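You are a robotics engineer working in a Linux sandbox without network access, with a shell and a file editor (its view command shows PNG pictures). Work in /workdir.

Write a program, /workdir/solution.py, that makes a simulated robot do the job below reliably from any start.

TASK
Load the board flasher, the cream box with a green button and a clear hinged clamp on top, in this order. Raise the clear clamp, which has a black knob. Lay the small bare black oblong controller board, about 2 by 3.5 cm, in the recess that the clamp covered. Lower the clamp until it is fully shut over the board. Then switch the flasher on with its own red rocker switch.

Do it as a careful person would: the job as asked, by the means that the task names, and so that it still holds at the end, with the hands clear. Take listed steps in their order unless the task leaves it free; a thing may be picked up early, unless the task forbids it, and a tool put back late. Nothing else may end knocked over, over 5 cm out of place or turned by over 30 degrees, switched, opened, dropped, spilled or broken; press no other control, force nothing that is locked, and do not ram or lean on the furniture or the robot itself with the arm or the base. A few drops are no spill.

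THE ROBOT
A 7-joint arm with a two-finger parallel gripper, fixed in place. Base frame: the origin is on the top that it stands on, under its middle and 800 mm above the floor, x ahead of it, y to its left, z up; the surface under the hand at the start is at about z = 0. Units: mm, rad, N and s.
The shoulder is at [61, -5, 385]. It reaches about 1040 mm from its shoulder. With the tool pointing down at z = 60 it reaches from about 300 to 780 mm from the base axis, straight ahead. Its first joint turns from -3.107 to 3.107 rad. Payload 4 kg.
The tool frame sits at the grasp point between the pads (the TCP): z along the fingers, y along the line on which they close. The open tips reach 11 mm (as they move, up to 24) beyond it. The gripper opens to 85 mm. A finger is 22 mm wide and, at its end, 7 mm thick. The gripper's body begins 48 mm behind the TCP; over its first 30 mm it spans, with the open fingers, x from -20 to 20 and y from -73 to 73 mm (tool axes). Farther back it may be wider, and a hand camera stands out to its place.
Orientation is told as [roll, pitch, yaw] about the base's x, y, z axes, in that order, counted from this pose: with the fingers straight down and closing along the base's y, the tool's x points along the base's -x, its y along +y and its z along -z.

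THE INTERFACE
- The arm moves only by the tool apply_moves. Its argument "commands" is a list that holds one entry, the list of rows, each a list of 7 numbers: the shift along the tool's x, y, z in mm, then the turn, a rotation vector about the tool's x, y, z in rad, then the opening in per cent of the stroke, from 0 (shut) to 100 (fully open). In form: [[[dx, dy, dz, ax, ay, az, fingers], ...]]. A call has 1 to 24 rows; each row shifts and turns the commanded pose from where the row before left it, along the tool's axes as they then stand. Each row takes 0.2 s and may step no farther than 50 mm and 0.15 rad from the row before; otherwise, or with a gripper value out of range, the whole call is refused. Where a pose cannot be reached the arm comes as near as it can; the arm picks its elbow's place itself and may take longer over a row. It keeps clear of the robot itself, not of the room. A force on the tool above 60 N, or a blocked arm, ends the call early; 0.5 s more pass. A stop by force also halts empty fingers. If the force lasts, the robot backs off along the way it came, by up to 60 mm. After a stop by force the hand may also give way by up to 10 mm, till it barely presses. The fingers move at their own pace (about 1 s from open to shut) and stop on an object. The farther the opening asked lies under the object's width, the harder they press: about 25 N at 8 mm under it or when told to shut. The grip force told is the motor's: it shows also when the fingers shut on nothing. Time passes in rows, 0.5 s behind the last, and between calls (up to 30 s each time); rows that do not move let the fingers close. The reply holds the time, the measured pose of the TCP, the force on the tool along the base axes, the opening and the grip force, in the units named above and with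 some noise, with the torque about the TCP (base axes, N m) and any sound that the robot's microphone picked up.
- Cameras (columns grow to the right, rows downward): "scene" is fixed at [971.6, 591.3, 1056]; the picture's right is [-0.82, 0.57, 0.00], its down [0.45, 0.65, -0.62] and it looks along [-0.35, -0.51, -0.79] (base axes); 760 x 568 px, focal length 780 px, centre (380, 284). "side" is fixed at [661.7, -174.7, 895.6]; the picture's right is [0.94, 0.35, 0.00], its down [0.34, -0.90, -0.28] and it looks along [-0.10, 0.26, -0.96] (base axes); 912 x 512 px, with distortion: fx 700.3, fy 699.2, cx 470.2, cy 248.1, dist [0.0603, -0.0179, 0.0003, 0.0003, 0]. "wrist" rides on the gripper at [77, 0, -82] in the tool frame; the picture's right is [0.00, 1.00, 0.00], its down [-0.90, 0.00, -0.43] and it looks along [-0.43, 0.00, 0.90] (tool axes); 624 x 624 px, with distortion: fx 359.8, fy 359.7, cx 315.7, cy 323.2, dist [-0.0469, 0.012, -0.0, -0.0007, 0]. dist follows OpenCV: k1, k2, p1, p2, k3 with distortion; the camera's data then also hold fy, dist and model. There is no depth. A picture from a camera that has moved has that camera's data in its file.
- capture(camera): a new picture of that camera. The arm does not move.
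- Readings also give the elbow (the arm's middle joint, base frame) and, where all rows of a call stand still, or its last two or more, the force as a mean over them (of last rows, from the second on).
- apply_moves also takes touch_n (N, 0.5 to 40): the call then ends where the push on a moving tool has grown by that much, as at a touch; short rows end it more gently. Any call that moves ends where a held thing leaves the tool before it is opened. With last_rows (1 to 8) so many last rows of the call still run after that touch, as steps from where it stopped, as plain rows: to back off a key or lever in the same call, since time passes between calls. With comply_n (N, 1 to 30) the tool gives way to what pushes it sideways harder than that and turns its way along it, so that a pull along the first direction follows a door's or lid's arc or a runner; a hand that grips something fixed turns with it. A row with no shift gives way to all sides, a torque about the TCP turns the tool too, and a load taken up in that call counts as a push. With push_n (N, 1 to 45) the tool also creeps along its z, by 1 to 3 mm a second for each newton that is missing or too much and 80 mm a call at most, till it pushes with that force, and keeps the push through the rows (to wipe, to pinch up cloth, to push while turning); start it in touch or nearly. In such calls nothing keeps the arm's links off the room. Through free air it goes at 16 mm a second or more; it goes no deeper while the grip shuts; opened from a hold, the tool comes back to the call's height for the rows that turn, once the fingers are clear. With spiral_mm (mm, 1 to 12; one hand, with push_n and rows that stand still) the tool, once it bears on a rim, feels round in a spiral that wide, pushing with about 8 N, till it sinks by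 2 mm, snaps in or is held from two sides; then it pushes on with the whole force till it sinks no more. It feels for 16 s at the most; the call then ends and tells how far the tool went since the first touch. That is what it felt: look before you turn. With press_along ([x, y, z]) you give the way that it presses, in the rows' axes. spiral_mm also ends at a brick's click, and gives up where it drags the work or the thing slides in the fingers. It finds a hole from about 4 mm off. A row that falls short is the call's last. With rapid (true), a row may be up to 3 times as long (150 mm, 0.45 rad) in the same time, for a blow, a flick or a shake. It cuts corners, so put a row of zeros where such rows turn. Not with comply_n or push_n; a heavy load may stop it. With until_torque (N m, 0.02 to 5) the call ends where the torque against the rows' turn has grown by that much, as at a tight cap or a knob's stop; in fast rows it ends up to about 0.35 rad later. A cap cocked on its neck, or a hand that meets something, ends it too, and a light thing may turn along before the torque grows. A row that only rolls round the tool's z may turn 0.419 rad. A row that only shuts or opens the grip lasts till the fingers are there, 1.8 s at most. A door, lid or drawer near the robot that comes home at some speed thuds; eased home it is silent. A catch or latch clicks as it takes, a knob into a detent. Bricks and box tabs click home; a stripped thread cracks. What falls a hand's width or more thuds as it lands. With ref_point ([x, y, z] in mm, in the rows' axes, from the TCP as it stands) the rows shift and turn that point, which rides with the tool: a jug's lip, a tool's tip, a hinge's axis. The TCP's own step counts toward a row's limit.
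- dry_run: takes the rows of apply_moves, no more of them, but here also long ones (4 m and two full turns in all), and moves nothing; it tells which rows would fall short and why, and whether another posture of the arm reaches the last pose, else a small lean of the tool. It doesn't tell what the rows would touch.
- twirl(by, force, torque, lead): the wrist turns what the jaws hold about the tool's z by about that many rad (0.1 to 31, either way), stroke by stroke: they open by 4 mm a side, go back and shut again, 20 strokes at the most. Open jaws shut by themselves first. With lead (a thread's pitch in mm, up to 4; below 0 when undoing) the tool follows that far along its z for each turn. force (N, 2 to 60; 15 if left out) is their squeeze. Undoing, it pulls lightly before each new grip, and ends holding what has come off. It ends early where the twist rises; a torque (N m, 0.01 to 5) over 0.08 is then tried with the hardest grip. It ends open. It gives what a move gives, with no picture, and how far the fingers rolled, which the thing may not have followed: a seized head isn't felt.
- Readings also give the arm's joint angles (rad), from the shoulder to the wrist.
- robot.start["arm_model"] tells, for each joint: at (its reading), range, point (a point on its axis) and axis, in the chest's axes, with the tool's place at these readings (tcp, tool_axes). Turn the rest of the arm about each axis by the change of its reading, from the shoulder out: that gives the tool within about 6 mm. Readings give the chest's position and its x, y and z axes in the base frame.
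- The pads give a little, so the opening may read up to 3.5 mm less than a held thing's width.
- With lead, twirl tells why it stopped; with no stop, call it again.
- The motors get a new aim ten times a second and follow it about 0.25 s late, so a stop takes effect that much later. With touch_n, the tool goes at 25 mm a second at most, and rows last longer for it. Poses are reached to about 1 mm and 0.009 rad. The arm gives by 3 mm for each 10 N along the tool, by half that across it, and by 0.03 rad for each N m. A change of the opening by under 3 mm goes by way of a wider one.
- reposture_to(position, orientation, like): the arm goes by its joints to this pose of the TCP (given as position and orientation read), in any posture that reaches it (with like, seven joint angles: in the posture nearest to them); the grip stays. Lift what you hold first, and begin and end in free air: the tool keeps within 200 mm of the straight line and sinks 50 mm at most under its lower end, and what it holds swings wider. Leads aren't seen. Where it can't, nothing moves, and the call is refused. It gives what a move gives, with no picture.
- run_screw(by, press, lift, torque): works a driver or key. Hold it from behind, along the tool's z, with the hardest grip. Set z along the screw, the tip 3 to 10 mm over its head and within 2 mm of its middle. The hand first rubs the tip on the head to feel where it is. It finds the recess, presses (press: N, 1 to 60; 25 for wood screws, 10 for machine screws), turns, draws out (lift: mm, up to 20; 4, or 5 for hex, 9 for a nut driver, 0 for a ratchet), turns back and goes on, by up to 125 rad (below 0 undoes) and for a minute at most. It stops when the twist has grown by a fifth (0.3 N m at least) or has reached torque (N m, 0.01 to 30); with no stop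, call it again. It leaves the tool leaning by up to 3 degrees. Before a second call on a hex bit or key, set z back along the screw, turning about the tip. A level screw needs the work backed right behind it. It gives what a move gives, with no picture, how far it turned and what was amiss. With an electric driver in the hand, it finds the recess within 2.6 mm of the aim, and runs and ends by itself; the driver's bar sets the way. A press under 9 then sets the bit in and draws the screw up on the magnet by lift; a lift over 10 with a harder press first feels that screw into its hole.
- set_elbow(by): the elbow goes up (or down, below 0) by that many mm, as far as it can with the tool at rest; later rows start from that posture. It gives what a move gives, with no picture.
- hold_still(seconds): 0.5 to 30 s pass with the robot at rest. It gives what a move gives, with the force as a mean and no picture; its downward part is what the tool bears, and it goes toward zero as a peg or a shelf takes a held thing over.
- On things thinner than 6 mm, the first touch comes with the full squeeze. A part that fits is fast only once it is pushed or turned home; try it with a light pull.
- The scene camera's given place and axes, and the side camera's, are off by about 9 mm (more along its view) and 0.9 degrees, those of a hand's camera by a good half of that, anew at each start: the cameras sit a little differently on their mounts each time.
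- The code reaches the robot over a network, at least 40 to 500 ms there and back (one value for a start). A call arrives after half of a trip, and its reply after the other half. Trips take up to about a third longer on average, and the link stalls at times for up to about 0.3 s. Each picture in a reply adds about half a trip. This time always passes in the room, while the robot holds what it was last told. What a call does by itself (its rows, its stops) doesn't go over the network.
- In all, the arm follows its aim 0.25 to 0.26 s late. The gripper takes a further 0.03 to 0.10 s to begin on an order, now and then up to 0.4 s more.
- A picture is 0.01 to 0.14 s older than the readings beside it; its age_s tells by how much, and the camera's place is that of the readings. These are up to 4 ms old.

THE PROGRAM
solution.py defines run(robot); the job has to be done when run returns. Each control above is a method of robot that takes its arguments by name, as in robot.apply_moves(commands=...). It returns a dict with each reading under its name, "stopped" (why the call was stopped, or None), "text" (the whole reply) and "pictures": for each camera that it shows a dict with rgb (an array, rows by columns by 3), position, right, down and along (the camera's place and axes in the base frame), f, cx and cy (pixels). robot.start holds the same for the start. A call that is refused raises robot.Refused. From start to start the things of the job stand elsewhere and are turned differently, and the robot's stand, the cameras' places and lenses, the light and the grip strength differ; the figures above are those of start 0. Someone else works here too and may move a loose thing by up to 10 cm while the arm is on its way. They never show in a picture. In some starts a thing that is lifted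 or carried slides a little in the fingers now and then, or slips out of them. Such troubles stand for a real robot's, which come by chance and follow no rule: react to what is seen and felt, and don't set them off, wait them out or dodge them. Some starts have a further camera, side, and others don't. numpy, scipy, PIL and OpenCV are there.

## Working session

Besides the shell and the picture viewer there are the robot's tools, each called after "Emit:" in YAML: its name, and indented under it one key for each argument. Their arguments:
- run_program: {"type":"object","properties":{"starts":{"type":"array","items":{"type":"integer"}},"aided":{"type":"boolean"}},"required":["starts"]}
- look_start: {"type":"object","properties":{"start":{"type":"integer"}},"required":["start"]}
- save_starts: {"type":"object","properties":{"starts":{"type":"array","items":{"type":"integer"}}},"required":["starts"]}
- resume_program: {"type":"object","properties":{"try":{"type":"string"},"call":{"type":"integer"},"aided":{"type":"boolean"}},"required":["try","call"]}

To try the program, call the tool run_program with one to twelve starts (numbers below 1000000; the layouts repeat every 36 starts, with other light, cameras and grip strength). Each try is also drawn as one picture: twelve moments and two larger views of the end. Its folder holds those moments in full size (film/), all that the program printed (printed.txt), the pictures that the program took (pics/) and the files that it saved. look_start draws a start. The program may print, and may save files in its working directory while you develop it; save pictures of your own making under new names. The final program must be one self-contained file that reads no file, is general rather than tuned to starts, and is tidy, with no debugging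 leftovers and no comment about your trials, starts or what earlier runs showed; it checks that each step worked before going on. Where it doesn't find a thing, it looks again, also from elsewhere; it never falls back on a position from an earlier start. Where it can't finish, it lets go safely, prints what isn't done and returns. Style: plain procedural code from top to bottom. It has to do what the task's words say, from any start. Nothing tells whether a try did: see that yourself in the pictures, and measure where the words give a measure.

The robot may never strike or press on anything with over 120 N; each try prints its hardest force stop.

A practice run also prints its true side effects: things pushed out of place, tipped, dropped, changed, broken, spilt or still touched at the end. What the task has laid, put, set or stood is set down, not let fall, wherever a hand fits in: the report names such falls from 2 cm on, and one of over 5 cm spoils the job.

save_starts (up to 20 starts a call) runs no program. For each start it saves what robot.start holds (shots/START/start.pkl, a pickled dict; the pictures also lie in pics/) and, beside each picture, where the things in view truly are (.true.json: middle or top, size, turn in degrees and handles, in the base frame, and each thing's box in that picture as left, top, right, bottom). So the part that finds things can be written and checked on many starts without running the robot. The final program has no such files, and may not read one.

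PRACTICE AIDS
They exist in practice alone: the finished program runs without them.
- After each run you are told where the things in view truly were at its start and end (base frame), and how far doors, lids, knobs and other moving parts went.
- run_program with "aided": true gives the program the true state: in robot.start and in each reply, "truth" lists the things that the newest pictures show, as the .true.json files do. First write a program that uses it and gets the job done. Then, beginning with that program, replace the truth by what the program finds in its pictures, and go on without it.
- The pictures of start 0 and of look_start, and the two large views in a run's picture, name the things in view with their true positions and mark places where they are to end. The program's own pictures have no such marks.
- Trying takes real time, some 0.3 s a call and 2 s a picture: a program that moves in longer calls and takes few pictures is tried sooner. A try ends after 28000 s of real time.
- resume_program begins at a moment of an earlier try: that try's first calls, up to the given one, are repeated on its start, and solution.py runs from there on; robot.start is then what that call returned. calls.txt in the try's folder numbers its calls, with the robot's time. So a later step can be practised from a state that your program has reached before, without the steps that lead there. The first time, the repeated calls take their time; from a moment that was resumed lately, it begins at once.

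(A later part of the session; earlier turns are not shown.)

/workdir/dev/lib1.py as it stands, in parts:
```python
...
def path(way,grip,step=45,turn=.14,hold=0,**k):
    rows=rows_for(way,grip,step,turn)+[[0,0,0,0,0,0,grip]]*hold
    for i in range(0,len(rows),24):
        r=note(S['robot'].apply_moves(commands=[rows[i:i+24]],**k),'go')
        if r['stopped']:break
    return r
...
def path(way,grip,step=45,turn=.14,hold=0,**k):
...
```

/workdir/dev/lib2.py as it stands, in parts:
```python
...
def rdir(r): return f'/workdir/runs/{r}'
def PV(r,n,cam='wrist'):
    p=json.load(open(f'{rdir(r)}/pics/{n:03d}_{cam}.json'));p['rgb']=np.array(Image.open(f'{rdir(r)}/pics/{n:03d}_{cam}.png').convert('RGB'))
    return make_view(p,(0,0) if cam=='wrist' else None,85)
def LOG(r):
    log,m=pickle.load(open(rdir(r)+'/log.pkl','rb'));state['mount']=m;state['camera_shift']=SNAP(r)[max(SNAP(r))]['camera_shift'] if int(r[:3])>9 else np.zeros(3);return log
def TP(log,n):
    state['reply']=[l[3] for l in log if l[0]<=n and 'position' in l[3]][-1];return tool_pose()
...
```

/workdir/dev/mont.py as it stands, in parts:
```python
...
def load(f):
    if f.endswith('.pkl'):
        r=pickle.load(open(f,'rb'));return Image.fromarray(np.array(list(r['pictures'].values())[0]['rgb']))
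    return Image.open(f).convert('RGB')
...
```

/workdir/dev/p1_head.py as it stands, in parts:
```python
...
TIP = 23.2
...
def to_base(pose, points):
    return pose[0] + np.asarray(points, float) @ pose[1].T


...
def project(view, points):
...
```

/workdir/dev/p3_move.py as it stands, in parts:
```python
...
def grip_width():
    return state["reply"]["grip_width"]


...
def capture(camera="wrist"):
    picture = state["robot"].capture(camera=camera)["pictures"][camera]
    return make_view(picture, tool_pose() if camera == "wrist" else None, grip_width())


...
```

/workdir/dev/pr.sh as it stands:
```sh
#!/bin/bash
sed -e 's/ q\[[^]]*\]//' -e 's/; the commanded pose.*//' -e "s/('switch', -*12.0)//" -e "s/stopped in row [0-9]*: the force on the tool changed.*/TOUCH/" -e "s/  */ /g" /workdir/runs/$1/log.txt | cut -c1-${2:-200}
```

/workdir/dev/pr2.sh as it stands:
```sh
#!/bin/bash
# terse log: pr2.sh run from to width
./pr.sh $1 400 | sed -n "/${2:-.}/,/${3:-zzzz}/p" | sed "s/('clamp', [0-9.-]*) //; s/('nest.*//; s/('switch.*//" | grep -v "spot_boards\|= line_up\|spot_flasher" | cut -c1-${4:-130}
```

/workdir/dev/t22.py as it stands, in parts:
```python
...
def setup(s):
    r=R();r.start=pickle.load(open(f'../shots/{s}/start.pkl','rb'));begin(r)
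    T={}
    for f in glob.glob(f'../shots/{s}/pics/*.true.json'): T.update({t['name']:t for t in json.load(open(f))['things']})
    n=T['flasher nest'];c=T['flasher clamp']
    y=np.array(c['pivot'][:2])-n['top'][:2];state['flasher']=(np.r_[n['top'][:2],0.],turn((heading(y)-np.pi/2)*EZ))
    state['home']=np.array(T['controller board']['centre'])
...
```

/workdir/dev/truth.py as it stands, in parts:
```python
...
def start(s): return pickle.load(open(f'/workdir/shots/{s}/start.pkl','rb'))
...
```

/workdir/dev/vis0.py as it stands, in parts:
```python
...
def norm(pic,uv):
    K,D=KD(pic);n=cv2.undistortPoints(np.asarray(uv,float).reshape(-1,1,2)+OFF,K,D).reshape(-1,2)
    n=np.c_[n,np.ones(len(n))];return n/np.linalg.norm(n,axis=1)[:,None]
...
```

View /workdir/dev/z.png

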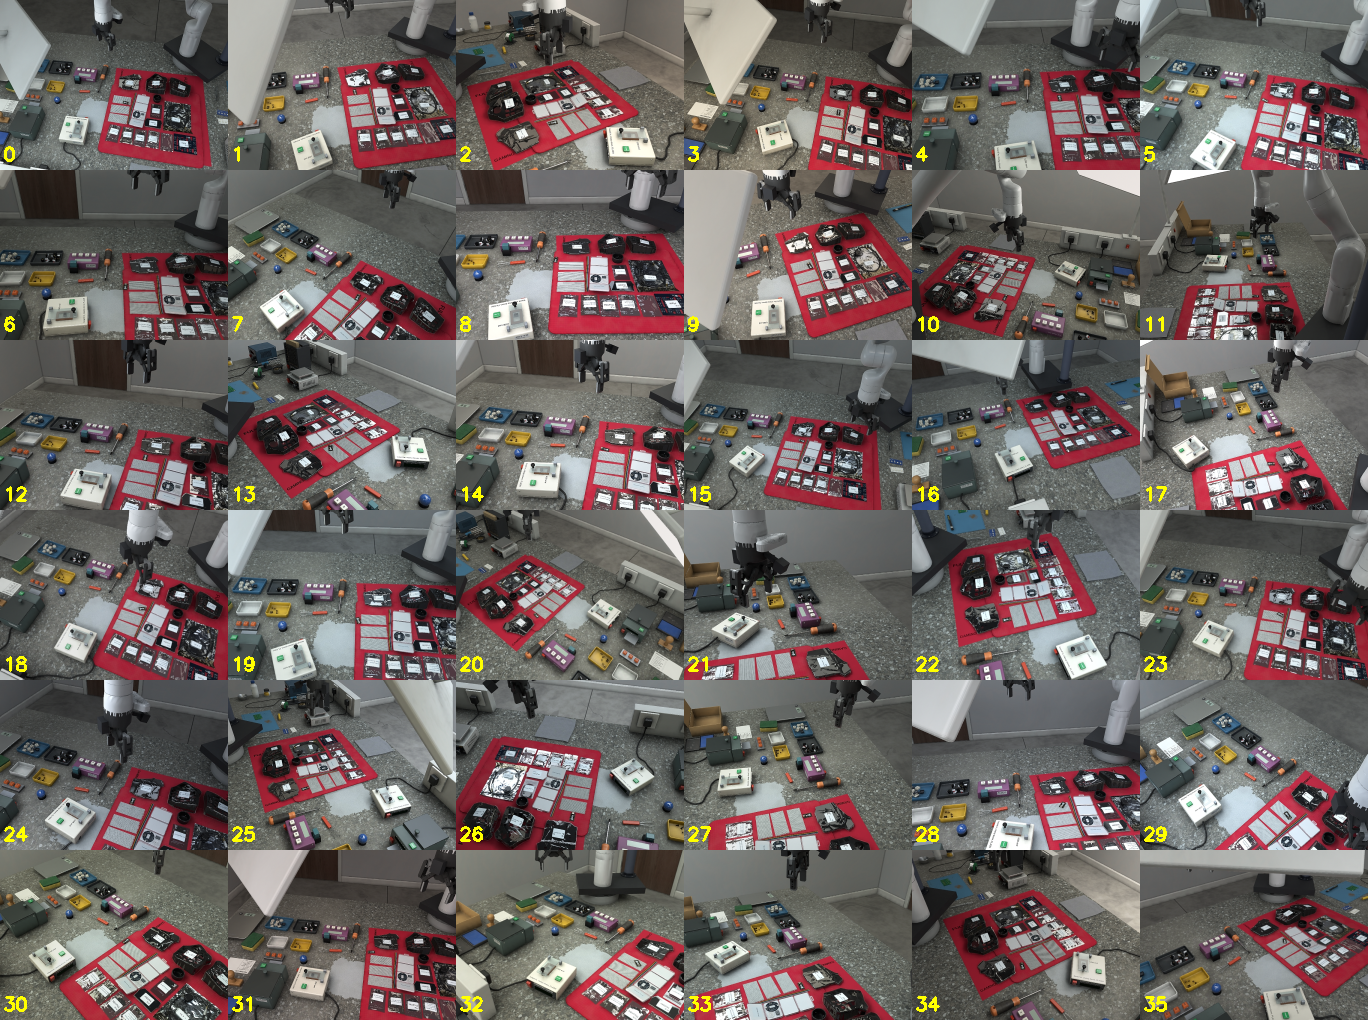

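```bash
cd /workdir; python3 - <<E
import pickle,numpy as np,cv2
ims=[]
for s in (0,3,4,28,31,16,10,11,25):
    st=pickle.load(open(f'shots/{s}/start.pkl','rb'))
    im=st['pictures']['scene']['rgb'][...,::-1].copy()
    print(s,im.shape)
    for x in range(0,im.shape[1],100): cv2.line(im,(x,0),(x,im.shape[0]),(0,255,0),1)
    for y in range(0,im.shape[0],100): cv2.line(im,(0,y),(im.shape[1],y),(0,255,0),1)
    im=cv2.resize(im,(456,341),interpolation=cv2.INTER_AREA).copy();cv2.putText(im,str(s),(3,330),0,0.6,(0,255,255),2);ims.append(im)
cv2.imwrite('dev/z.png',np.vstack([np.hstack(ims[i:i+3]) for i in range(0,len(ims),3)]))
E
```

```text
0 (568, 760, 3)
3 (568, 760, 3)
4 (568, 760, 3)
28 (568, 760, 3)
31 (568, 760, 3)
16 (568, 760, 3)
10 (568, 760, 3)
11 (568, 760, 3)
25 (568, 760, 3)
```

View /workdir/dev/z.png

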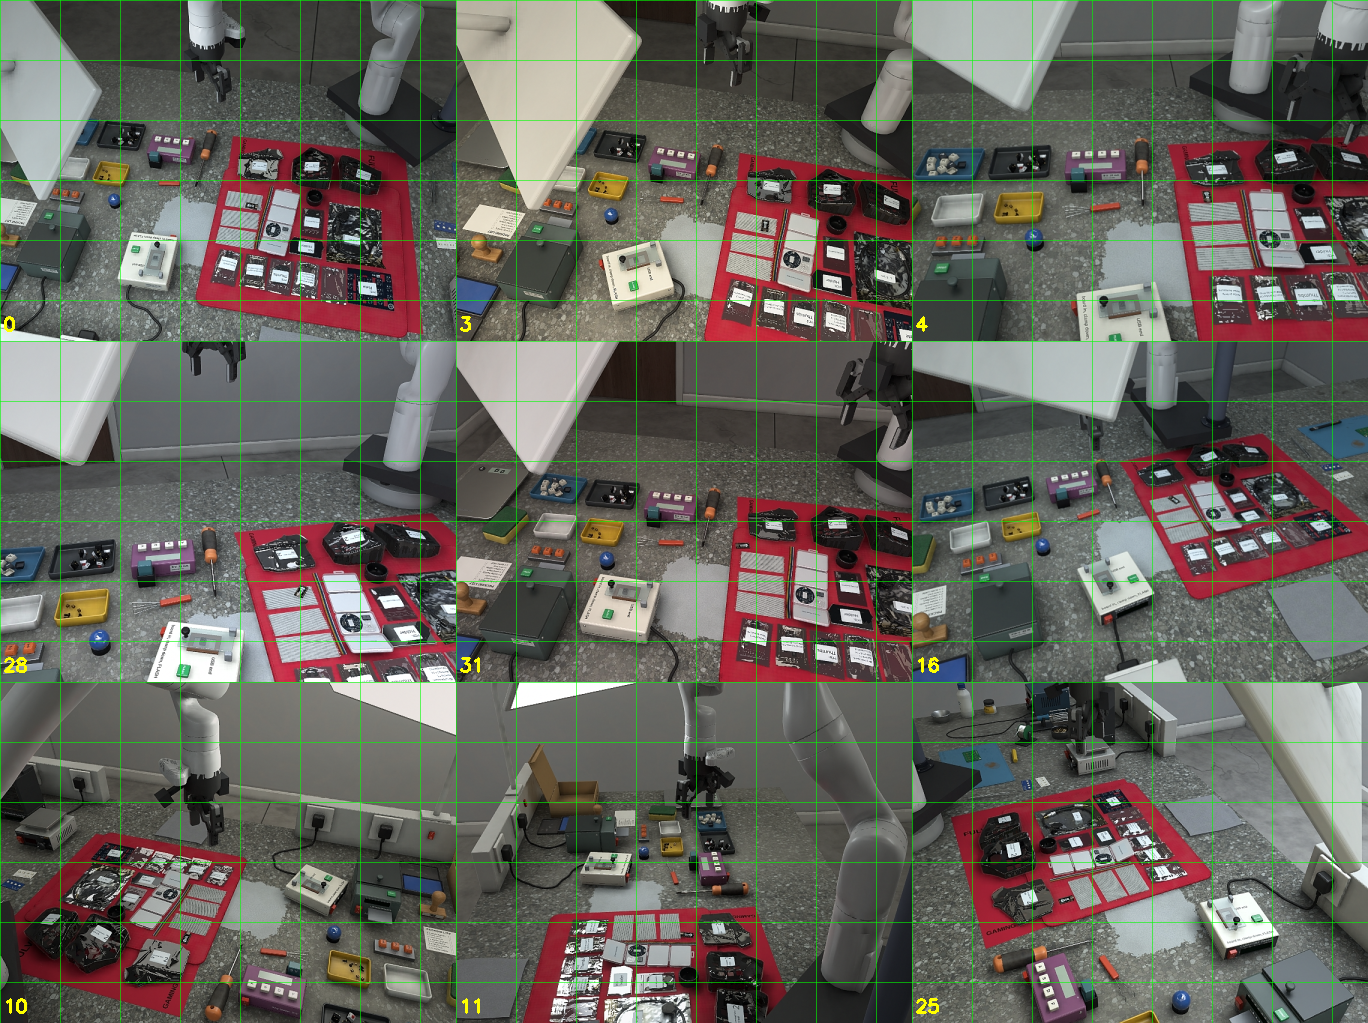

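```bash
cd /workdir; cat > dev/t23.py <<'E'
import pickle,numpy as np,glob,json
np.set_printoptions(precision=1,suppress=True)
REF={}
def things(s):
    out={}
    for f in glob.glob(f'shots/{s}/pics/*.true.json'):
        d=json.load(open(f))
        for t in (d if isinstance(d,list) else d.get('things',[])): out.setdefault(t['name'],t)
    return out
def bench(s):
    T=things(s);T0=things(0)
    for n in ('desk mat','key tester','label printer','bag of diodes','bag of audio jacks','trackball'):
        if n in T and n in T0:
            yaw=np.radians(T[n].get('yaw',T[n].get('turn',0)));R=np.array([[np.cos(yaw),-np.sin(yaw),0],[np.sin(yaw),np.cos(yaw),0],[0,0,1]])
            y0=np.radians(-45);R0=np.array([[np.cos(y0),-np.sin(y0),0],[np.sin(y0),np.cos(y0),0],[0,0,1]])
            off=(np.array(T0[n]['centre'])@R0-np.array(T0['label printer']['centre'])@R0*[1,0,0])-np.array(T[n]['centre'])@R
            return R,off*[1,1,0]
def tri(obs):
    A=np.zeros((3,3));b=np.zeros(3);L=[]
    for s,(x,y) in obs.items():
        p=pickle.load(open(f'shots/{s}/start.pkl','rb'))['pictures']['scene'];R,off=bench(s)
        d=(np.array(p['along'])+np.array(p['right'])*(x/.6-p['cx'])/p['f']+np.array(p['down'])*(y/.6-p['cy'])/p['f'])@R;d/=np.linalg.norm(d)
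        o=np.array(p['position'])@R+off;P=np.eye(3)-np.outer(d,d);A+=P;b+=P@o;L.append((P,o))
    X=np.linalg.solve(A,b);return X,[round(np.linalg.norm(P@(X-o))) for P,o in L]
if __name__=='__main__':
    print(tri({0:(42,203),3:(77,212),4:(111,110),28:(77,123),31:(79,134),16:(204,80)}))
    print(tri({0:(100,92),3:(185,40)}))
    for s in range(36):
        R,off=bench(s);T=things(s);f=T.get('flasher nest',T.get('board flasher'));sw=T.get('flasher switch')
        c=np.array(f.get('top',f.get('centre')))
        print(s,'robot',off[:2],'nest',(c@R+off)[:2],'yaw',round((f['yaw']-np.degrees(np.arctan2(R[1,0],R[0,0]))+180)%360-180),'board',(np.array(T['controller board']['centre'])@R+off)[:2] if 'controller board' in T else '')
E
python3 dev/t23.py
```

```text
Traceback (most recent call last):
  File "/workdir/dev/t23.py", line 26, in <module>
    print(tri({0:(42,203),3:(77,212),4:(111,110),28:(77,123),31:(79,134),16:(204,80)}))
          ~~~^^^^^^^^^^^^^^^^^^^^^^^^^^^^^^^^^^^^^^^^^^^^^^^^^^^^^^^^^^^^^^^^^^^^^^^^^
  File "/workdir/dev/t23.py", line 21, in tri
    p=pickle.load(open(f'shots/{s}/start.pkl','rb'))['pictures']['scene'];R,off=bench(s)
                                                                                ~~~~~^^^
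  File "/workdir/dev/t23.py", line 16, in bench
    off=(np.array(T0[n]['centre'])@R0-np.array(T0['label printer']['centre'])@R0*[1,0,0])-np.array(T[n]['centre'])@R
                                               ~~^^^^^^^^^^^^^^^^^
KeyError: 'label printer'
```

```bash
cd /workdir; python3 - <<E
import sys;sys.path.insert(0,'dev')
from t23 import *
for s in (0,3,16,32,22,31): print(s,[(n,t.get('centre'),t.get('yaw')) for n,t in things(s).items() if n in('desk mat','key tester','label printer','bag of diodes','bag of audio jacks','trackball')])
E
```

```text
0 [('key tester', [610.0, -252.0, 20.0], -45.0)]
3 [('key tester', [575.0, -217.0, 20.0], -45.0)]
16 [('trackball', [520.0, 440.0, 21.0], 0.0), ('key tester', [410.0, 253.0, 20.0], 0.0)]
32 [('trackball', [368.0, -254.0, 21.0], -135.0)]
22 []
31 []
```

```bash
cd /workdir; python3 - <<'E'
import re
s=open('dev/t23.py').read()
a=s.index('def bench');b=s.index('def tri')
s=s[:a]+'''def bench(s):
    T=things(s);yaw=np.radians({16:0,32:-135}.get(s,-45));R=np.array([[np.cos(yaw),-np.sin(yaw),0],[np.sin(yaw),np.cos(yaw),0],[0,0,1]])
    for n,ref in (('key tester',(-200,253,0)),('trackball',(-90,440,0)),('sensor box',(-538,458,0)),('desk mat',(-610,475,0))):
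        if n in T: return R,(ref-np.array(T[n]['centre'])@R)*[1,1,0]
    return R,np.zeros(3)*np.nan
'''+s[b:]
s=s.replace("31:(79,134),","")
open('dev/t23.py','w').write(s)
E
python3 dev/t23.py
```

```text
(array([-192.8,  773.6,  495.1]), [13, 10, 2, 1, 2])
(array([-309.1,  723.2,  680.2]), [8, 8])
0 robot [-809.5   -0.1] nest [-257.3  608.7] yaw 2 board [-459.5  390.9]
1 robot [-860.4   -0.1] nest [-236.8  608. ] yaw 15 board [-430.5  330.8]
2 robot [nan nan] nest [nan nan] yaw -30 board [nan nan]
3 robot [-760.    -0.1] nest [-195.8  558.5] yaw 121 board [-459.5  378.2]
4 robot [-610.1   -0.2] nest [-251.6  612.9] yaw 97 board [-429.8  330. ]
5 robot [-809.5   -0.1] nest [-271.4  658.2] yaw -15 board [-386.7  333.6]
6 robot [nan nan] nest [nan nan] yaw -83 board [nan nan]
7 robot [-860.4   -0.1] nest [-288.4  554.9] yaw 82 board [-478.6  335. ]
8 robot [-810.2    0.5] nest [-275.7  656.7] yaw 14 board [-373.2  337.1]
9 robot [nan nan] nest [nan nan] yaw -12 board [nan nan]
10 robot [nan nan] nest [nan nan] yaw 70 board [nan nan]
11 robot [-760.    -0.1] nest [-203.5  556.3] yaw -9 board [-473.7  334.3]
12 robot [nan nan] nest [nan nan] yaw 93 board [nan nan]
13 robot [-759.9   -0.2] nest [-267.8  562.7] yaw 44 board [-469.3  375.3]
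14 robot [nan nan] nest [nan nan] yaw 98 board [nan nan]
15 robot [-860.3   -0.2] nest [-255.7  549.2] yaw -23 board [-474.9  331.5]
16 robot [-610.    0.] nest [-197.  609.] yaw -172 board [-453.  370.]
17 robot [-760.    -0.1] nest [-275.   650.4] yaw 115 board [-453.9  335.7]
18 robot [nan nan] nest [nan nan] yaw 91 board [nan nan]
19 robot [-760.    -0.1] nest [-187.3  592.4] yaw 25 board [-376.1  383.8]
20 robot [-809.5   -0.2] nest [-171.7  541.4] yaw 88 board [-437.6  337.8]
21 robot [nan nan] nest [nan nan] yaw 46 board [nan nan]
22 robot [-760.    -0.2] nest [-229.7  538.6] yaw 5 board [-429.8  330. ]
23 robot [-809.4   -0.2] nest [-216.8  535.8] yaw 77 board [-470.7  364. ]
24 robot [nan nan] nest [nan nan] yaw 80 board [nan nan]
25 robot [-860.4   -0.2] nest [-207.8  612.9] yaw 83 board [-430.5  330.7]
26 robot [-810.2    0.5] nest [-241.   565.5] yaw -45 board [-430.5  330.7]
27 robot [-809.5   -0.1] nest [-224.   581.1] yaw -7 board [-429.8  330.1]
28 robot [-860.4   -0.1] nest [-262.2  494.8] yaw 73 board [-463.8  364. ]
29 robot [-810.2    0.5] nest [-200.   576.8] yaw 86 board [-459.5  375.3]
30 robot [-860.4   -0.1] nest [-270.7  660.3] yaw -89 board [-378.2  359.1]
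31 robot [-809.5   -0.2] nest [-166.1  541.4] yaw 89 board [-389.5  330.7]
32 robot [-9.4  0.2] nest [-261.1  646.5] yaw -169 board [-457.7  372.1]
33 robot [-809.5   -0.1] nest [-243.1  533.7] yaw 21 board [-477.2  332.2]
34 robot [-860.3   -0.2] nest [-289.   517.4] yaw 47 board [-423.3  330.8]
35 robot [-760.    -0.1] nest [-238.9  629.9] yaw 62 board [-469.4  381. ]
```

```bash
cd /workdir; cat > dev/t24.py <<'E'
from t23 import *
import cv2
def cam(s):
    p=pickle.load(open(f'shots/{s}/start.pkl','rb'))['pictures']['scene'];R,off=bench(s)
    return p,np.array(p['position'])@R+off,np.array([p['right'],p['down'],p['along']])@R
N=[]
for s,(a,b) in {3:((77,212),(0,45)),4:((111,110),(0,58)),28:((77,123),(0,95)),16:((204,80),(0,28)),0:((42,203),(0,128))}.items():
    p,o,M=cam(s);d=[np.array([(x/.6-p['cx'])/p['f'],(y/.6-p['cy'])/p['f'],1])@M for x,y in (a,b)]
    n=np.cross(*d);N.append(n/np.linalg.norm(n))
u,S,V=np.linalg.svd(np.array(N));print(np.round(V[-1]*100),S*100)
D=V[-1]*np.sign(V[-1][0])
A=np.array([-192.8,773.6,495.1]);B=np.array([-309.1,723.2,680.2])
ims=[]
for s in (0,3,11,25,20,35,1,17,16):
    p,o,M=cam(s);im=np.ascontiguousarray(p['rgb'][...,::-1])
    for L in range(0,501,50):
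        for P in (A,B,(A+B)/2):
            q=M@(P+L*D-o)
            if q[2]>20: c=tuple(int(v) for v in q[:2]/q[2]*p['f']+[p['cx'],p['cy']]);cv2.circle(im,c,5,(0,0,255),-1);cv2.putText(im,str(L),c,0,0.7,(255,0,0),2)
    ims.append(cv2.resize(im,(400,300),interpolation=cv2.INTER_AREA))
cv2.imwrite('dev/z.png',np.vstack([np.hstack(ims[i:i+3]) for i in range(0,len(ims),3)]))
E
PYTHONPATH=dev python3 dev/t24.py
```

```text
Traceback (most recent call last):
  File "/workdir/dev/t24.py", line 2, in <module>
    import cv2
ModuleNotFoundError: No module named 'cv2'
```

View /workdir/dev/z.png

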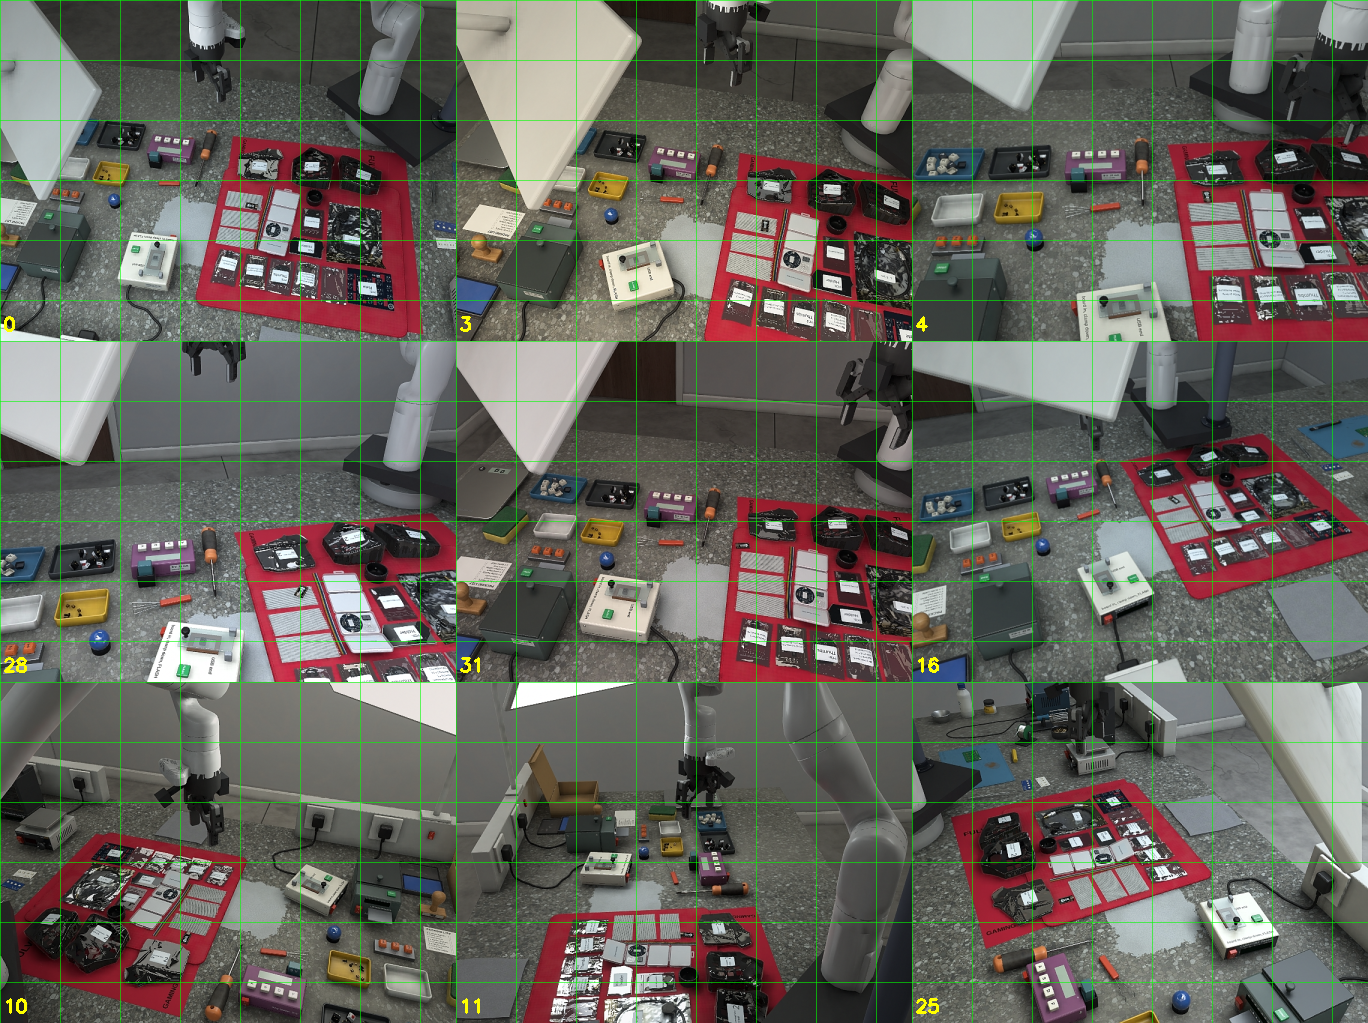

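```bash
cd /workdir; python3 dev/t24.py
```

```text
[ 72. -69.  -3.] [202.   95.6   6.6]
```

```bash
cd /workdir; cat > dev/t25.py <<'E'
import sys;from t23 import *
from scipy.spatial.transform import Rotation as Ro
U={2:-760,6:-760,9:-760,10:-760,12:-760,14:-760,18:-760,21:-760,24:-760}
A=np.array([-192.8,773.6,495.1]);D=np.array([.72,-.69,0]);D/=np.linalg.norm(D);E=np.array([-.69*.53,-.72*.53,.85]);E/=np.linalg.norm(E)
def dist(p):
    q=p-A;return np.linalg.norm(q-np.clip(q@D,0,400)*D-np.clip(q@E,0,225)*E)
DOWN=np.diag([-1.,1,-1])
for d in sorted(glob.glob(f'runs/{sys.argv[1]}_*/log.pkl')):
    s=int(d.split('start')[1].split('/')[0])%36;R,off=bench(s)
    if s in U: off=np.array([U[s],0,0.])
    log,_=pickle.load(open(d,'rb'));prev=None;res=[]
    for n,k,a,r in log:
        if k=='apply_moves' and prev is not None:
            p=np.array(prev['position'],float);M=Ro.from_euler('xyz',prev['orientation']).as_matrix()@DOWN;best=1e9
            rows=a['commands'][0]
            for i,row in enumerate(rows):
                p=p+M@row[:3];M=M@Ro.from_rotvec(row[3:6]).as_matrix()
                el=np.array(prev['elbow'])+(np.array(r['elbow'])-prev['elbow'])*(i+1)/len(rows);w=p-312*M[:,2]
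                if not r['stopped'] or i==0: best=min(best,*[dist((w+t*(el-w))@R+off) for t in (0,.15,.3,.5,.75,1)])
            w=np.array(r['position'])-312*(Ro.from_euler('xyz',r['orientation']).as_matrix()@DOWN)[:,2]
            res.append((round(min(best,dist(w@R+off))),n))
        if 'position' in r: prev=r
    print(d.split('/')[1],s,sorted(res)[:8])
E
python3 dev/t25.py 019; python3 dev/t25.py 013; python3 -c "
import pickle,numpy as np
m=pickle.load(open('shots/0/start.pkl','rb'))['arm_model'];print(np.linalg.norm(np.array(m['point'][5])-m['tcp']))"
```

```text
019_start39 3 [(151, 68), (152, 14), (152, 60), (156, 6), (156, 12), (156, 85), (157, 75), (162, 4)]
019_start41 5 [(168, 27), (168, 31), (173, 23), (173, 25), (174, 81), (175, 83), (176, 22), (178, 15)]
019_start43 7 [(215, 69), (216, 15), (216, 61), (217, 23), (217, 25), (218, 22), (218, 27), (218, 31)]
019_start44 8 [(175, 89), (175, 91), (177, 31), (177, 35), (181, 85), (181, 87), (182, 26), (182, 28)]
019_start50 14 [(152, 278), (153, 15), (154, 250), (155, 294), (161, 284), (177, 277), (181, 17), (181, 249)]
019_start52 16 [(96, 14), (99, 65), (103, 57), (106, 81), (108, 71), (122, 64), (125, 52), (126, 56)]
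019_start53 17 [(146, 29), (146, 33), (149, 72), (150, 73), (150, 75), (156, 25), (157, 27), (158, 85)]
019_start55 19 [(146, 24), (146, 26), (146, 71), (146, 73), (147, 23), (147, 28), (147, 70), (147, 76)]
019_start57 21 [(201, 13), (201, 20), (201, 21), (217, 18), (220, 19), (225, 26), (225, 30), (225, 56)]
019_start62 26 [(176, 19), (179, 20), (180, 13), (180, 59), (181, 67), (184, 61), (190, 21), (190, 63)]
019_start65 29 [(169, 75), (170, 77), (174, 79), (174, 81), (177, 26), (177, 28), (180, 30), (181, 34)]
019_start68 32 [(63, 90), (66, 71), (66, 72), (66, 73), (66, 80), (67, 74), (96, 82), (96, 86)]
013_start1 1 [(208, 73), (208, 74), (210, 75), (210, 77), (211, 23), (211, 25), (211, 79), (212, 22)]
013_start11 11 [(146, 22), (151, 79), (152, 23), (156, 81), (163, 20), (163, 83), (165, 21), (166, 16)]
013_start17 17 [(148, 26), (148, 30), (158, 15), (158, 22), (158, 24), (158, 41), (160, 61), (162, 77)]
013_start25 25 [(207, 77), (209, 79), (210, 21), (211, 20), (211, 81), (211, 83), (213, 23), (213, 69)]
013_start30 30 [(205, 27), (205, 31), (207, 23), (208, 25), (212, 81), (214, 76), (214, 78), (214, 83)]
013_start4 4 [(64, 84), (67, 73), (98, 80), (99, 81), (99, 83), (101, 74), (101, 76), (114, 77)]
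309.5004038769578
```

```bash
cd /workdir/dev; cat x7.py; ls -d ../runs/018*; for s in 20 8; do echo == $s; ./pr2.sh 018_start$s '.' 'zzz' 140 | grep "GRIP\|TOUCH\|fit_board\|^!! seat\|>> drag\|>> shift\|>> pick\|shows_so\|'board'" | uniq | sed 's/ F\[[^]]*\]//' | tail -n 42 | cut -c1-110; done
```

```text
class _Dropped(Exception): pass
def lay_board(gripped):
    goal = entry_pose(gripped, 25)[0]
    poses = crossing(goal, True)
    _p("GRIP low ok", all(clear_of_flasher(p, 40) for p in poses))
    i = _rng.integers(len(poses) // 3, len(poses) - 1) if len(poses) > 2 else 0
    glide(poses[:i + 1], rest=0)
    move([poses[i + 1]], 13)
    _p("GRIP dropped at", to_local(state["flasher"], poses[i][0]))
    raise _Dropped
def run(robot):
    global _rng
    begin(robot); _rng = np.random.default_rng(int(robot.start["position"][0] * 10))
    persist(raise_clamp)
    for k in range(6):
        try:
            for attempt in range(8):
                try: seat_board(attempt)
                except Setback: let_go()
            _p("GRIP gave up"); return
        except _Dropped:
            state["picked_at"], state["board"] = None, np.r_[tool_pose()[0][:2], 7.0]; let_go()
../runs/018_start20
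../runs/018_start3
../runs/018_start8
== 20
 #156 capture ('board', -43.0, 0, [814.0, -75.0, 47.0], [44.0, 49.0]) 
 = fit_board ([813.18 -77.42 53.85] rpy [ -4.2 0.3 -43.3] 0.595)
 #157 capture ('board', -43.0, 0, [814.0, -75.0, 47.0], [44.0, 49.0]) 
 #158 capture ('board', -43.0, 0, [814.0, -75.0, 47.0], [44.0, 49.0]) 
 #160 capture ('board', -43.0, 0, [814.0, -75.0, 47.0], [44.0, 49.0]) 
 = fit_board ([812.87 -74.9 40.88] rpy [-11.8 -16. -38.3] 0.706)
 = shows_socket True
>> shift_board
 #163 capture ('board', -43.0, 0, [814.0, -75.0, 47.0], [44.0, 49.0]) 
 #168 t397.4 [821.3, -64.5, 74.5] [0.002, 0.272, -2.236] w15.7 TOUCH
!! seat_board the board is not in the fingers
 #175 capture ('board', -45.0, 0, [811.0, -73.0, 47.0], [44.0, 49.0]) 
 = fit_board ([813.6 -73.63 61.88] rpy [-14.1 -10.3 -41.6] 0.593)
 #176 capture ('board', -45.0, 0, [811.0, -73.0, 47.0], [44.0, 49.0]) 
 #177 capture ('board', -45.0, 0, [811.0, -73.0, 47.0], [44.0, 49.0]) 
 #179 capture ('board', -45.0, 0, [811.0, -73.0, 47.0], [44.0, 49.0]) 
 = fit_board ([808.66 -73.6 38.11] rpy [-13. -13.6 -41.6] 0.714)
 = shows_socket True
>> drag_board
!! seat_board the board lies where the fingers cannot get at it
 #183 capture ('board', -45.0, 0, [811.0, -73.0, 47.0], [44.0, 49.0]) 
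 = fit_board ([812.78 -74.5 63.3 ] rpy [-10.1 -10.9 -41.9] 0.578)
 #184 capture ('board', -45.0, 0, [811.0, -73.0, 47.0], [44.0, 49.0]) 
 #185 capture ('board', -45.0, 0, [811.0, -73.0, 47.0], [44.0, 49.0]) 
 #187 capture ('board', -45.0, 0, [811.0, -73.0, 47.0], [44.0, 49.0]) 
 = fit_board ([808.85 -73.31 39.35] rpy [-11.9 -23.2 -39.1] 0.696)
 = shows_socket True
>> shift_board
 #190 capture ('board', -45.0, 0, [811.0, -73.0, 47.0], [44.0, 49.0]) 
 #198 t479.7 [818.1, -61.7, 74.0] [0.002, 0.23, -2.257] w15.5 TOUCH
!! seat_board stopped in row 3: the held thing left the tool
 #204 capture ('board', -49.0, 0, [806.0, -69.0, 47.0], [44.0, 49.0]) 
 = fit_board ([809.74 -69.79 61.44] rpy [-12.6 -11.7 -44.6] 0.615)
 #205 capture ('board', -49.0, 0, [806.0, -69.0, 47.0], [44.0, 49.0]) 
 #206 capture ('board', -49.0, 0, [806.0, -69.0, 47.0], [44.0, 49.0]) 
 #208 capture ('board', -49.0, 0, [806.0, -69.0, 47.0], [44.0, 49.0]) 
 = fit_board ([804.5 -70. 38.98] rpy [-13. -24.5 -42.2] 0.693)
 = shows_socket True
>> drag_board
 #215 t526.4 [802.9, -72.6, 72.3] [-0.002, 0.356, -2.356] w0.0 TOUCH
!! seat_board the board had to be put right first
GRIP gave up
== 8
 = fit_board ([848.41 79.76 47.58] rpy [ 2.5 -2.3 -25. ] 0.903)
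 = shows_socket False
>> drag_board
 #97 t266.3 [841.6, 78.4, 76.9] [0.269, 0.342, -1.479] w0.0 TOUCH
!! seat_board the board had to be put right first
 #104 capture ('board', 154.0, 173, [850.0, 80.0, 49.0], [45.0, 54.0]) 
 = fit_board ([848.78 79.61 46.22] rpy [ -0.6 -1.2 -25.6] 0.904)
 = shows_socket False
>> drag_board
 #107 t292.9 [847.6, 78.7, 77.2] [0.002, 0.345, -2.358] w0.1 TOUCH
!! seat_board the board had to be put right first
 #114 capture ('board', 153.0, 173, [845.0, 75.0, 49.0], [45.0, 54.0]) 
 = fit_board ([844.43 74.34 47.05] rpy [ 1.6 -1.4 -27. ] 0.904)
 = shows_socket False
>> shift_board
 #116 capture ('board', 153.0, 173, [845.0, 75.0, 49.0], [45.0, 54.0]) 
 #120 t324.7 [849.0, 82.0, 71.3] [0.002, 0.471, -2.042] w25.1 TOUCH
!! seat_board the arm fell short
 #125 t340.7 [849.5, 81.7, 71.7] [-0.002, 0.471, -2.045] w18.2 TOUCH
 #131 capture ('board', 153.0, 173, [846.0, 75.0, 49.0], [45.0, 54.0]) 
 = fit_board ([844.97 73.87 45.85] rpy [ 2.3 4. -26.7] 0.902)
 = shows_socket False
>> drag_board
 #134 t366.4 [838.5, 72.1, 77.0] [0.269, 0.337, -1.479] w0.0 TOUCH
!! seat_board the board had to be put right first
 #141 capture ('board', 149.0, 173, [847.0, 74.0, 49.0], [45.0, 54.0]) 
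 = fit_board ([846.31 73.94 46.82] rpy [ 1.8 0.3 -30.6] 0.912)
 = shows_socket False
>> shift_board
 #143 capture ('board', 149.0, 173, [847.0, 74.0, 49.0], [45.0, 54.0]) 
 #147 t400.3 [850.5, 81.0, 71.1] [0.0, 0.429, -2.101] w25.2 TOUCH
!! seat_board the arm fell short
 #152 t416.6 [850.5, 81.8, 71.8] [0.007, 0.431, -2.096] w17.9 TOUCH
 #158 capture ('board', 149.0, 173, [847.0, 75.0, 49.0], [45.0, 54.0]) 
 = fit_board ([845.24 74.38 44.18] rpy [ 0.9 1.8 -30.9] 0.899)
 = shows_socket False
>> shift_board
 #160 capture ('board', 149.0, 173, [847.0, 75.0, 49.0], [45.0, 54.0]) 
 #163 t445.6 [850.2, 81.9, 71.2] [-0.001, 0.433, -2.108] w24.7 TOUCH
!! seat_board the arm fell short
 #169 t462.9 [850.3, 81.6, 71.6] [0.004, 0.431, -2.107] w18.1 TOUCH
GRIP gave up
```

```bash
cd /workdir/dev; ls ../runs/018_start20/pics | tail -22 | tr '\n' ' '; ./pr2.sh 018_start20 'GRIP dropped' 'zzz' 140 | grep "GRIP\|TOUCH\|fit_board\|^!! seat\|>> drag\|>> shift\|>> pick\|shows_so\|'board'" | uniq | sed 's/ F\[[^]]*\]//' | tail -n 66 | head -24 | cut -c1-110; python3 - <<E
import cv2,glob,numpy as np
fs=sorted(glob.glob('../runs/018_start20/pics/*wrist.png'))
ims=[cv2.imread(f) for f in (fs[-2],fs[-1])]
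cv2.imwrite('z.png',np.hstack([cv2.resize(i[162:462,162:462],(600,600),interpolation=cv2.INTER_CUBIC) for i in ims]))
E
```

```text
210_side.json 210_side.png 212_wrist.json 212_wrist.png 216_wrist.json 216_wrist.png 217_scene.json 217_scene.png 218_side.json 218_side.png 220_wrist.json 220_wrist.png 223_wrist.json 223_wrist.png 238_wrist.json 238_wrist.png 239_scene.json 239_scene.png 240_side.json 240_side.png 242_wrist.json 242_wrist.png  #107 t241.1 [815.2, -64.6, 74.7] [-0.005, 0.472, -1.974] w15.3 TOUCH
!! seat_board the board is not in the fingers
 #112 t249.3 [815.7, -65.6, 75.3] [-0.005, 0.473, -1.974] w14.0 TOUCH
 #118 capture ('board', -22.0, 0, [814.0, -73.0, 50.0], [48.0, 53.0]) 
 = fit_board ([813.44 -73.17 48.44] rpy [ 0.2 -2.4 -22.1] 0.851)
 = shows_socket True
>> drag_board
 #123 t278.6 [813.2, -81.1, 74.4] [0.264, -0.34, -0.092] w0.0 TOUCH
!! seat_board the board had to be put right first
 #131 capture ('board', -42.0, 0, [816.0, -75.0, 47.0], [44.0, 49.0]) 
 = fit_board ([814.89 -75.14 42.8 ] rpy [ -5.7 -21.3 -39.2] 0.712)
 = shows_socket True
>> drag_board
 #138 t316.6 [813.0, -82.5, 72.1] [0.265, -0.337, -0.091] w0.0 TOUCH
!! seat_board the board had to be put right first
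 #146 capture ('board', -42.0, 0, [816.0, -75.0, 47.0], [44.0, 49.0]) 
 = fit_board ([814.92 -75.21 43.61] rpy [ -6.7 -15.1 -39.3] 0.706)
 = shows_socket True
>> pick_board
 #149 capture ('board', -42.0, 0, [816.0, -75.0, 47.0], [44.0, 49.0]) 
 = fit_board ([815.61 -75.65 44.91] rpy [ -2.4 -1.7 -43.3] 0.675)
 #150 t349.8 [824.5, -62.8, 93.9] [-0.073, -0.133, 0.852] w13.1 TOUCH
!! pick_board TOUCH
!! seat_board TOUCH
```

View /workdir/dev/z.png

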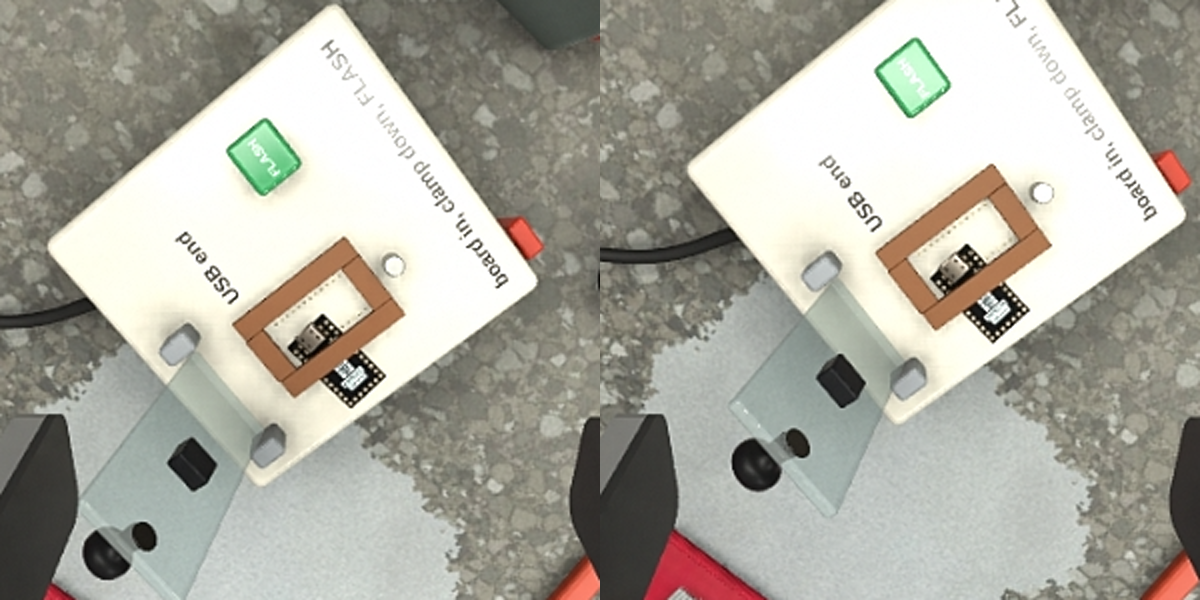

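```bash
cd /workdir/dev; grep -A8 "#120 " ../runs/018_start8/log.txt | cut -c1-330; grep -A7 "#137 " ../runs/019_start50/log.txt | cut -c1-150;  grep -B6 "#137 " ../runs/019_start50/log.txt | cut -c1-150; cat t22.py lib2.py | head -60
```

```text
   #120 t324.7 [849.0, 82.0, 71.3] [0.002, 0.471, -2.042] F[-0.1, -0.5, 0.5] w25.1 q[-0.06  1.5  -0.02  0.29 -0.44  1.19  1.3 ] stopped in row 12: the force on the tool changed by as much as was asked; the commanded pose now lies on the row's line, as far along as the tool got
   #121 t326.3 [848.9, 82.1, 71.6] [0.0, 0.471, -2.042] F[-0.22, 0.13, 0.65] w18.2 q[-0.06  1.5  -0.02  0.29 -0.44  1.19  1.3 ] 
   #122 t327.5 [848.9, 81.5, 95.5] [0.002, 0.471, -2.042] F[0.1, 0.6, 0.3] w18.2 q[-0.06  1.46 -0.02  0.31 -0.44  1.21  1.29] 
   #123 t332.8 [705.9, -29.3, 71.1] [0.002, 0.265, -0.033] F[-0.4, 0.2, -0.3] w18.2 q[-0.11  1.51 -0.65  0.27  0.63  1.68  3.06]  out of reach, approached as far as the arm can: row 21 (row 21: joint 7 at its end (1 is at the shoulder); short by 16.0 mm and 0.105 rad)
!! shift_board the arm fell short
!! seat_board the arm fell short
>> let_go
   #124 t338.0 [849.2, 81.2, 83.1] [0.007, 0.469, -2.042] F[0.38, 0.01, -0.27] w18.2 q[-0.14  1.51 -0.67  0.31  0.24  1.17  1.17] 
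   #125 t340.7 [849.5, 81.7, 71.7] [-0.002, 0.471, -2.045] F[-0.5, 0.8, 1.3] w18.2 q[-0.13  1.54 -0.67  0.27  0.24  1.18  1.18] stopped in row 11: the force on the tool changed by as much as was asked; the commanded pose now lies on the row's line, as far along as the tool got
   #137 t375.9 [601.4, 5.9, 25.7] [-0.003, 0.152, -0.04] F[0.9, 0.1, 0.5] w17.9 q[-0.31  1.25 -0.67  1.28  0.76  1.03  2.61] stopped in row 10: the fo
   #138 t378.1 [601.2, 5.7, 26.9] [-0.006, 0.145, -0.04] F[0.3, -0.09, 1.51] w13.3 q[-0.31  1.24 -0.67  1.28  0.76  1.03  2.6 ] 
   #139 t379.5 [601.0, 5.6, 50.9] [-0.006, 0.146, -0.04] F[0.0, -1.0, -1.1] w13.3 q[-0.32  1.2  -0.69  1.29  0.74  1.06  2.61] 
!! shift_board the board is not in the fingers
!! seat_board the board is not in the fingers
>> let_go
   #140 t381.4 [600.6, 6.1, 37.1] [-0.006, 0.146, -0.04] F[0.33, -0.21, -0.25] w13.3 q[-0.31  1.22 -0.67  1.29  0.75  1.04  2.61] 
   #141 t384.0 [601.2, 5.8, 26.7] [-0.006, 0.146, -0.04] F[-0.5, -0.2, 0.8] w13.3 q[-0.31  1.24 -0.67  1.28  0.75  1.03  2.61] stopped in row 9: the f
   #131 t359.9 [601.1, -5.4, 216.1] [0.0, 0.195, -3.14] F[-0.15, -0.03, 0.26] w85.2 q[-0.01  0.62  0.    1.67 -0.01  0.66  0.02] 
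   #132 capture taken
   #133 t367.2 [601.0, 3.2, 175.0] [-0.043, 0.091, -0.503] F[-0.1, 0.0, -0.2] w16.4 q[-0.34  0.96 -0.68  1.32  0.58  1.17  2.23] 
   #134 t369.9 [599.0, 5.1, 53.9] [-0.003, 0.152, -0.04] F[0.12, 0.0, -0.2] w16.4 q[-0.33  1.2  -0.69  1.29  0.74  1.07  2.61] 
   #135 t371.8 [600.1, 4.4, 34.6] [-0.003, 0.152, -0.04] F[-0.01, 0.32, -0.2] w16.4 q[-0.32  1.23 -0.68  1.28  0.75  1.04  2.61] 
   #136 t373.1 [600.9, 5.4, 35.5] [-0.003, 0.152, -0.04] F[0.0, 0.15, -0.28] w16.4 q[-0.32  1.23 -0.68  1.28  0.75  1.05  2.61] 
   #137 t375.9 [601.4, 5.9, 25.7] [-0.003, 0.152, -0.04] F[0.9, 0.1, 0.5] w17.9 q[-0.31  1.25 -0.67  1.28  0.76  1.03  2.61] stopped in row 10: the fo
from lib2 import *
exec(open('p4_main.py').read())
class R: pass
def setup(s):
    r=R();r.start=pickle.load(open(f'../shots/{s}/start.pkl','rb'));begin(r)
    T={}
    for f in glob.glob(f'../shots/{s}/pics/*.true.json'): T.update({t['name']:t for t in json.load(open(f))['things']})
    n=T['flasher nest'];c=T['flasher clamp']
    y=np.array(c['pivot'][:2])-n['top'][:2];state['flasher']=(np.r_[n['top'][:2],0.],turn((heading(y)-np.pi/2)*EZ))
    state['home']=np.array(T['controller board']['centre'])
def grips(board,up,sides,pmax,rolls,slack=7):
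    g=[]
    for q,x,y,w in (SOCKET_GRIPS if up else [])+EDGE_GRIPS:
        for pitch,roll,side in itertools.product(np.arange(0.15,pmax,0.05),rolls,sides):
            fr=compose(board,([x,y,0],turn((q+1-side)*np.pi/2*EZ)))
            po=hand_pose(fr,np.zeros(3),low_corner(side*pitch),side*pitch,roll)
            if in_reach(po) and clear_of_flasher(po,w+slack): g.append((w,pitch));break
    return g
if __name__=='__main__':
    rng=np.random.default_rng(0);cases=[]
    for s in range(0,36):
        setup(s);fl=state['flasher'];c=to_local(fl,route(state['home'],to_base(fl,SEAT),True))
        k=0
        while k<6:
            a=c[-2]*rng.uniform(0,1)+rng.normal(0,15,3);a[2]=1.6;b=(a,turn(rng.uniform(0,6.3)*EZ))
            pts=to_base(b,grid([-9,0,9],[-17,0,17],0).reshape(-1,3));gap=np.linalg.norm(np.maximum(np.abs(pts[:,:2]-[20,-5])-[60,65],0),axis=1).min()
            if 0<gap<20: cases.append((s,compose(fl,b),gap));k+=1
    for name,args in (('now',([1],0.5,[0])),('both',([1,-1],0.5,[0])),('both.65',([1,-1],0.66,[0])),('roll',([1,-1],0.5,[0,.07,-.07]))):
        res=[]
        for s,b,gap in cases:
            if not res or s!=last: setup(s)
            last=s;u=grips(b,True,*args);d=[x for x in u if x[0]>10]
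            res.append((gap,any(x[0]<10 for x in u),len(u)>0,any(x[0]<20 for x in d),len(d)>0))
        res=np.array(res,float)
        print(name,[res[(res[:,0]>a)&(res[:,0]<=b),1:].mean(0) for a,b in((0,5),(5,10),(10,20))])
exec(open('/workdir/dev/p1_head.py').read()+open('/workdir/dev/p2_see.py').read()+open('/workdir/dev/p3_move.py').read())
import json,glob,pickle,time,sys
from PIL import Image
np.set_printoptions(precision=2,suppress=True,linewidth=160)
def show(po): return f"{np.round(po[0],2)} rpy {np.round(Rotation.from_matrix(po[1]).as_euler('xyz',degrees=True),2)}"
def rdir(r): return f'/workdir/runs/{r}'
def PV(r,n,cam='wrist'):
    p=json.load(open(f'{rdir(r)}/pics/{n:03d}_{cam}.json'));p['rgb']=np.array(Image.open(f'{rdir(r)}/pics/{n:03d}_{cam}.png').convert('RGB'))
    return make_view(p,(0,0) if cam=='wrist' else None,85)
def LOG(r):
    log,m=pickle.load(open(rdir(r)+'/log.pkl','rb'));state['mount']=m;state['camera_shift']=SNAP(r)[max(SNAP(r))]['camera_shift'] if int(r[:3])>9 else np.zeros(3);return log
def TP(log,n):
    state['reply']=[l[3] for l in log if l[0]<=n and 'position' in l[3]][-1];return tool_pose()
def CAPS(r):
    """[(call number, view, tool pose)] of all captures"""
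    log=LOG(r);fs=sorted(f for f in glob.glob(rdir(r)+'/pics/*.png') if '/000_' not in f)
    ns=[l[0] for l in log if l[1]=='capture'];assert len(ns)==len(fs),(len(ns),len(fs))
    R= {n:(f,PV(r,int(f.split('/')[-1].split('_')[0]),f.split('_')[-1][:-4]),TP(log,n) if n>2 else None) for n,f in zip(ns,fs)}
    for n,(f,v,t) in R.items():
        if v['tool'] is not None: v['tool']=t;TP(log,n);v['opening']=grip_width()
    return R
from mont import mont
def crop(v,pt,half=60,k=5,marks=()):
    c=project(v,np.array(pt,float)).round().astype(int)
    im=Image.fromarray(v['rgb']).crop((c[0]-half,c[1]-half,c[0]+half,c[1]+half)).resize((2*half*k,)*2,Image.BICUBIC)
```

```bash
cd /workdir/dev; cat > t26.py <<'E'
from lib2 import *
def outline(opening):
    half = opening / 2
    depths, xs, ys = np.transpose([(TIP, 11, half + 8), (0, 11, half + 9), (-28, 15, half + 30), (-48, 20, 50 + 0.55 * half),
                               (-65, 20, 64 + 0.2 * half), (-85, 32, 52 + 0.4 * half), (-110, 42, 42)])
    return depths,xs,ys
ims=[]
for r in ('019_start57','019_start68','019_start50'):
    log=LOG(r);v=PV(r,0,'scene');po=TP(log,9999);w=grip_width()
    im=cv2.imread(sorted(glob.glob(rdir(r)+'/film/*'))[-1]);k=im.shape[1]/760;print(im.shape,w)
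    c=project(v,to_base(po,[0,0,-40]))*k;S=4
    x0,y0=(c-60*k).astype(int);n=int(120*k)
    im=cv2.copyMakeBorder(im,100,100,100,100,0)[y0+100:y0+100+n,x0+100:x0+100+n];im=cv2.resize(im,(440,440),interpolation=cv2.INTER_CUBIC)
    im=(255*(im/255.)**0.55).astype(np.uint8)
    for z,x,y in zip(*outline(w)):
        P=(project(v,to_base(po,[[x,y,z],[x,-y,z],[-x,-y,z],[-x,y,z]]))*k-[x0,y0])*440/n
        cv2.polylines(im,[P.astype(np.int32)],True,(0,255,255),1)
    ims.append(im)
cv2.imwrite('z.png',np.hstack(ims))
E
python3 t26.py
```

```text
(400, 640, 3) 5.9
(400, 640, 3) 85.0
(400, 640, 3) 85.1
```

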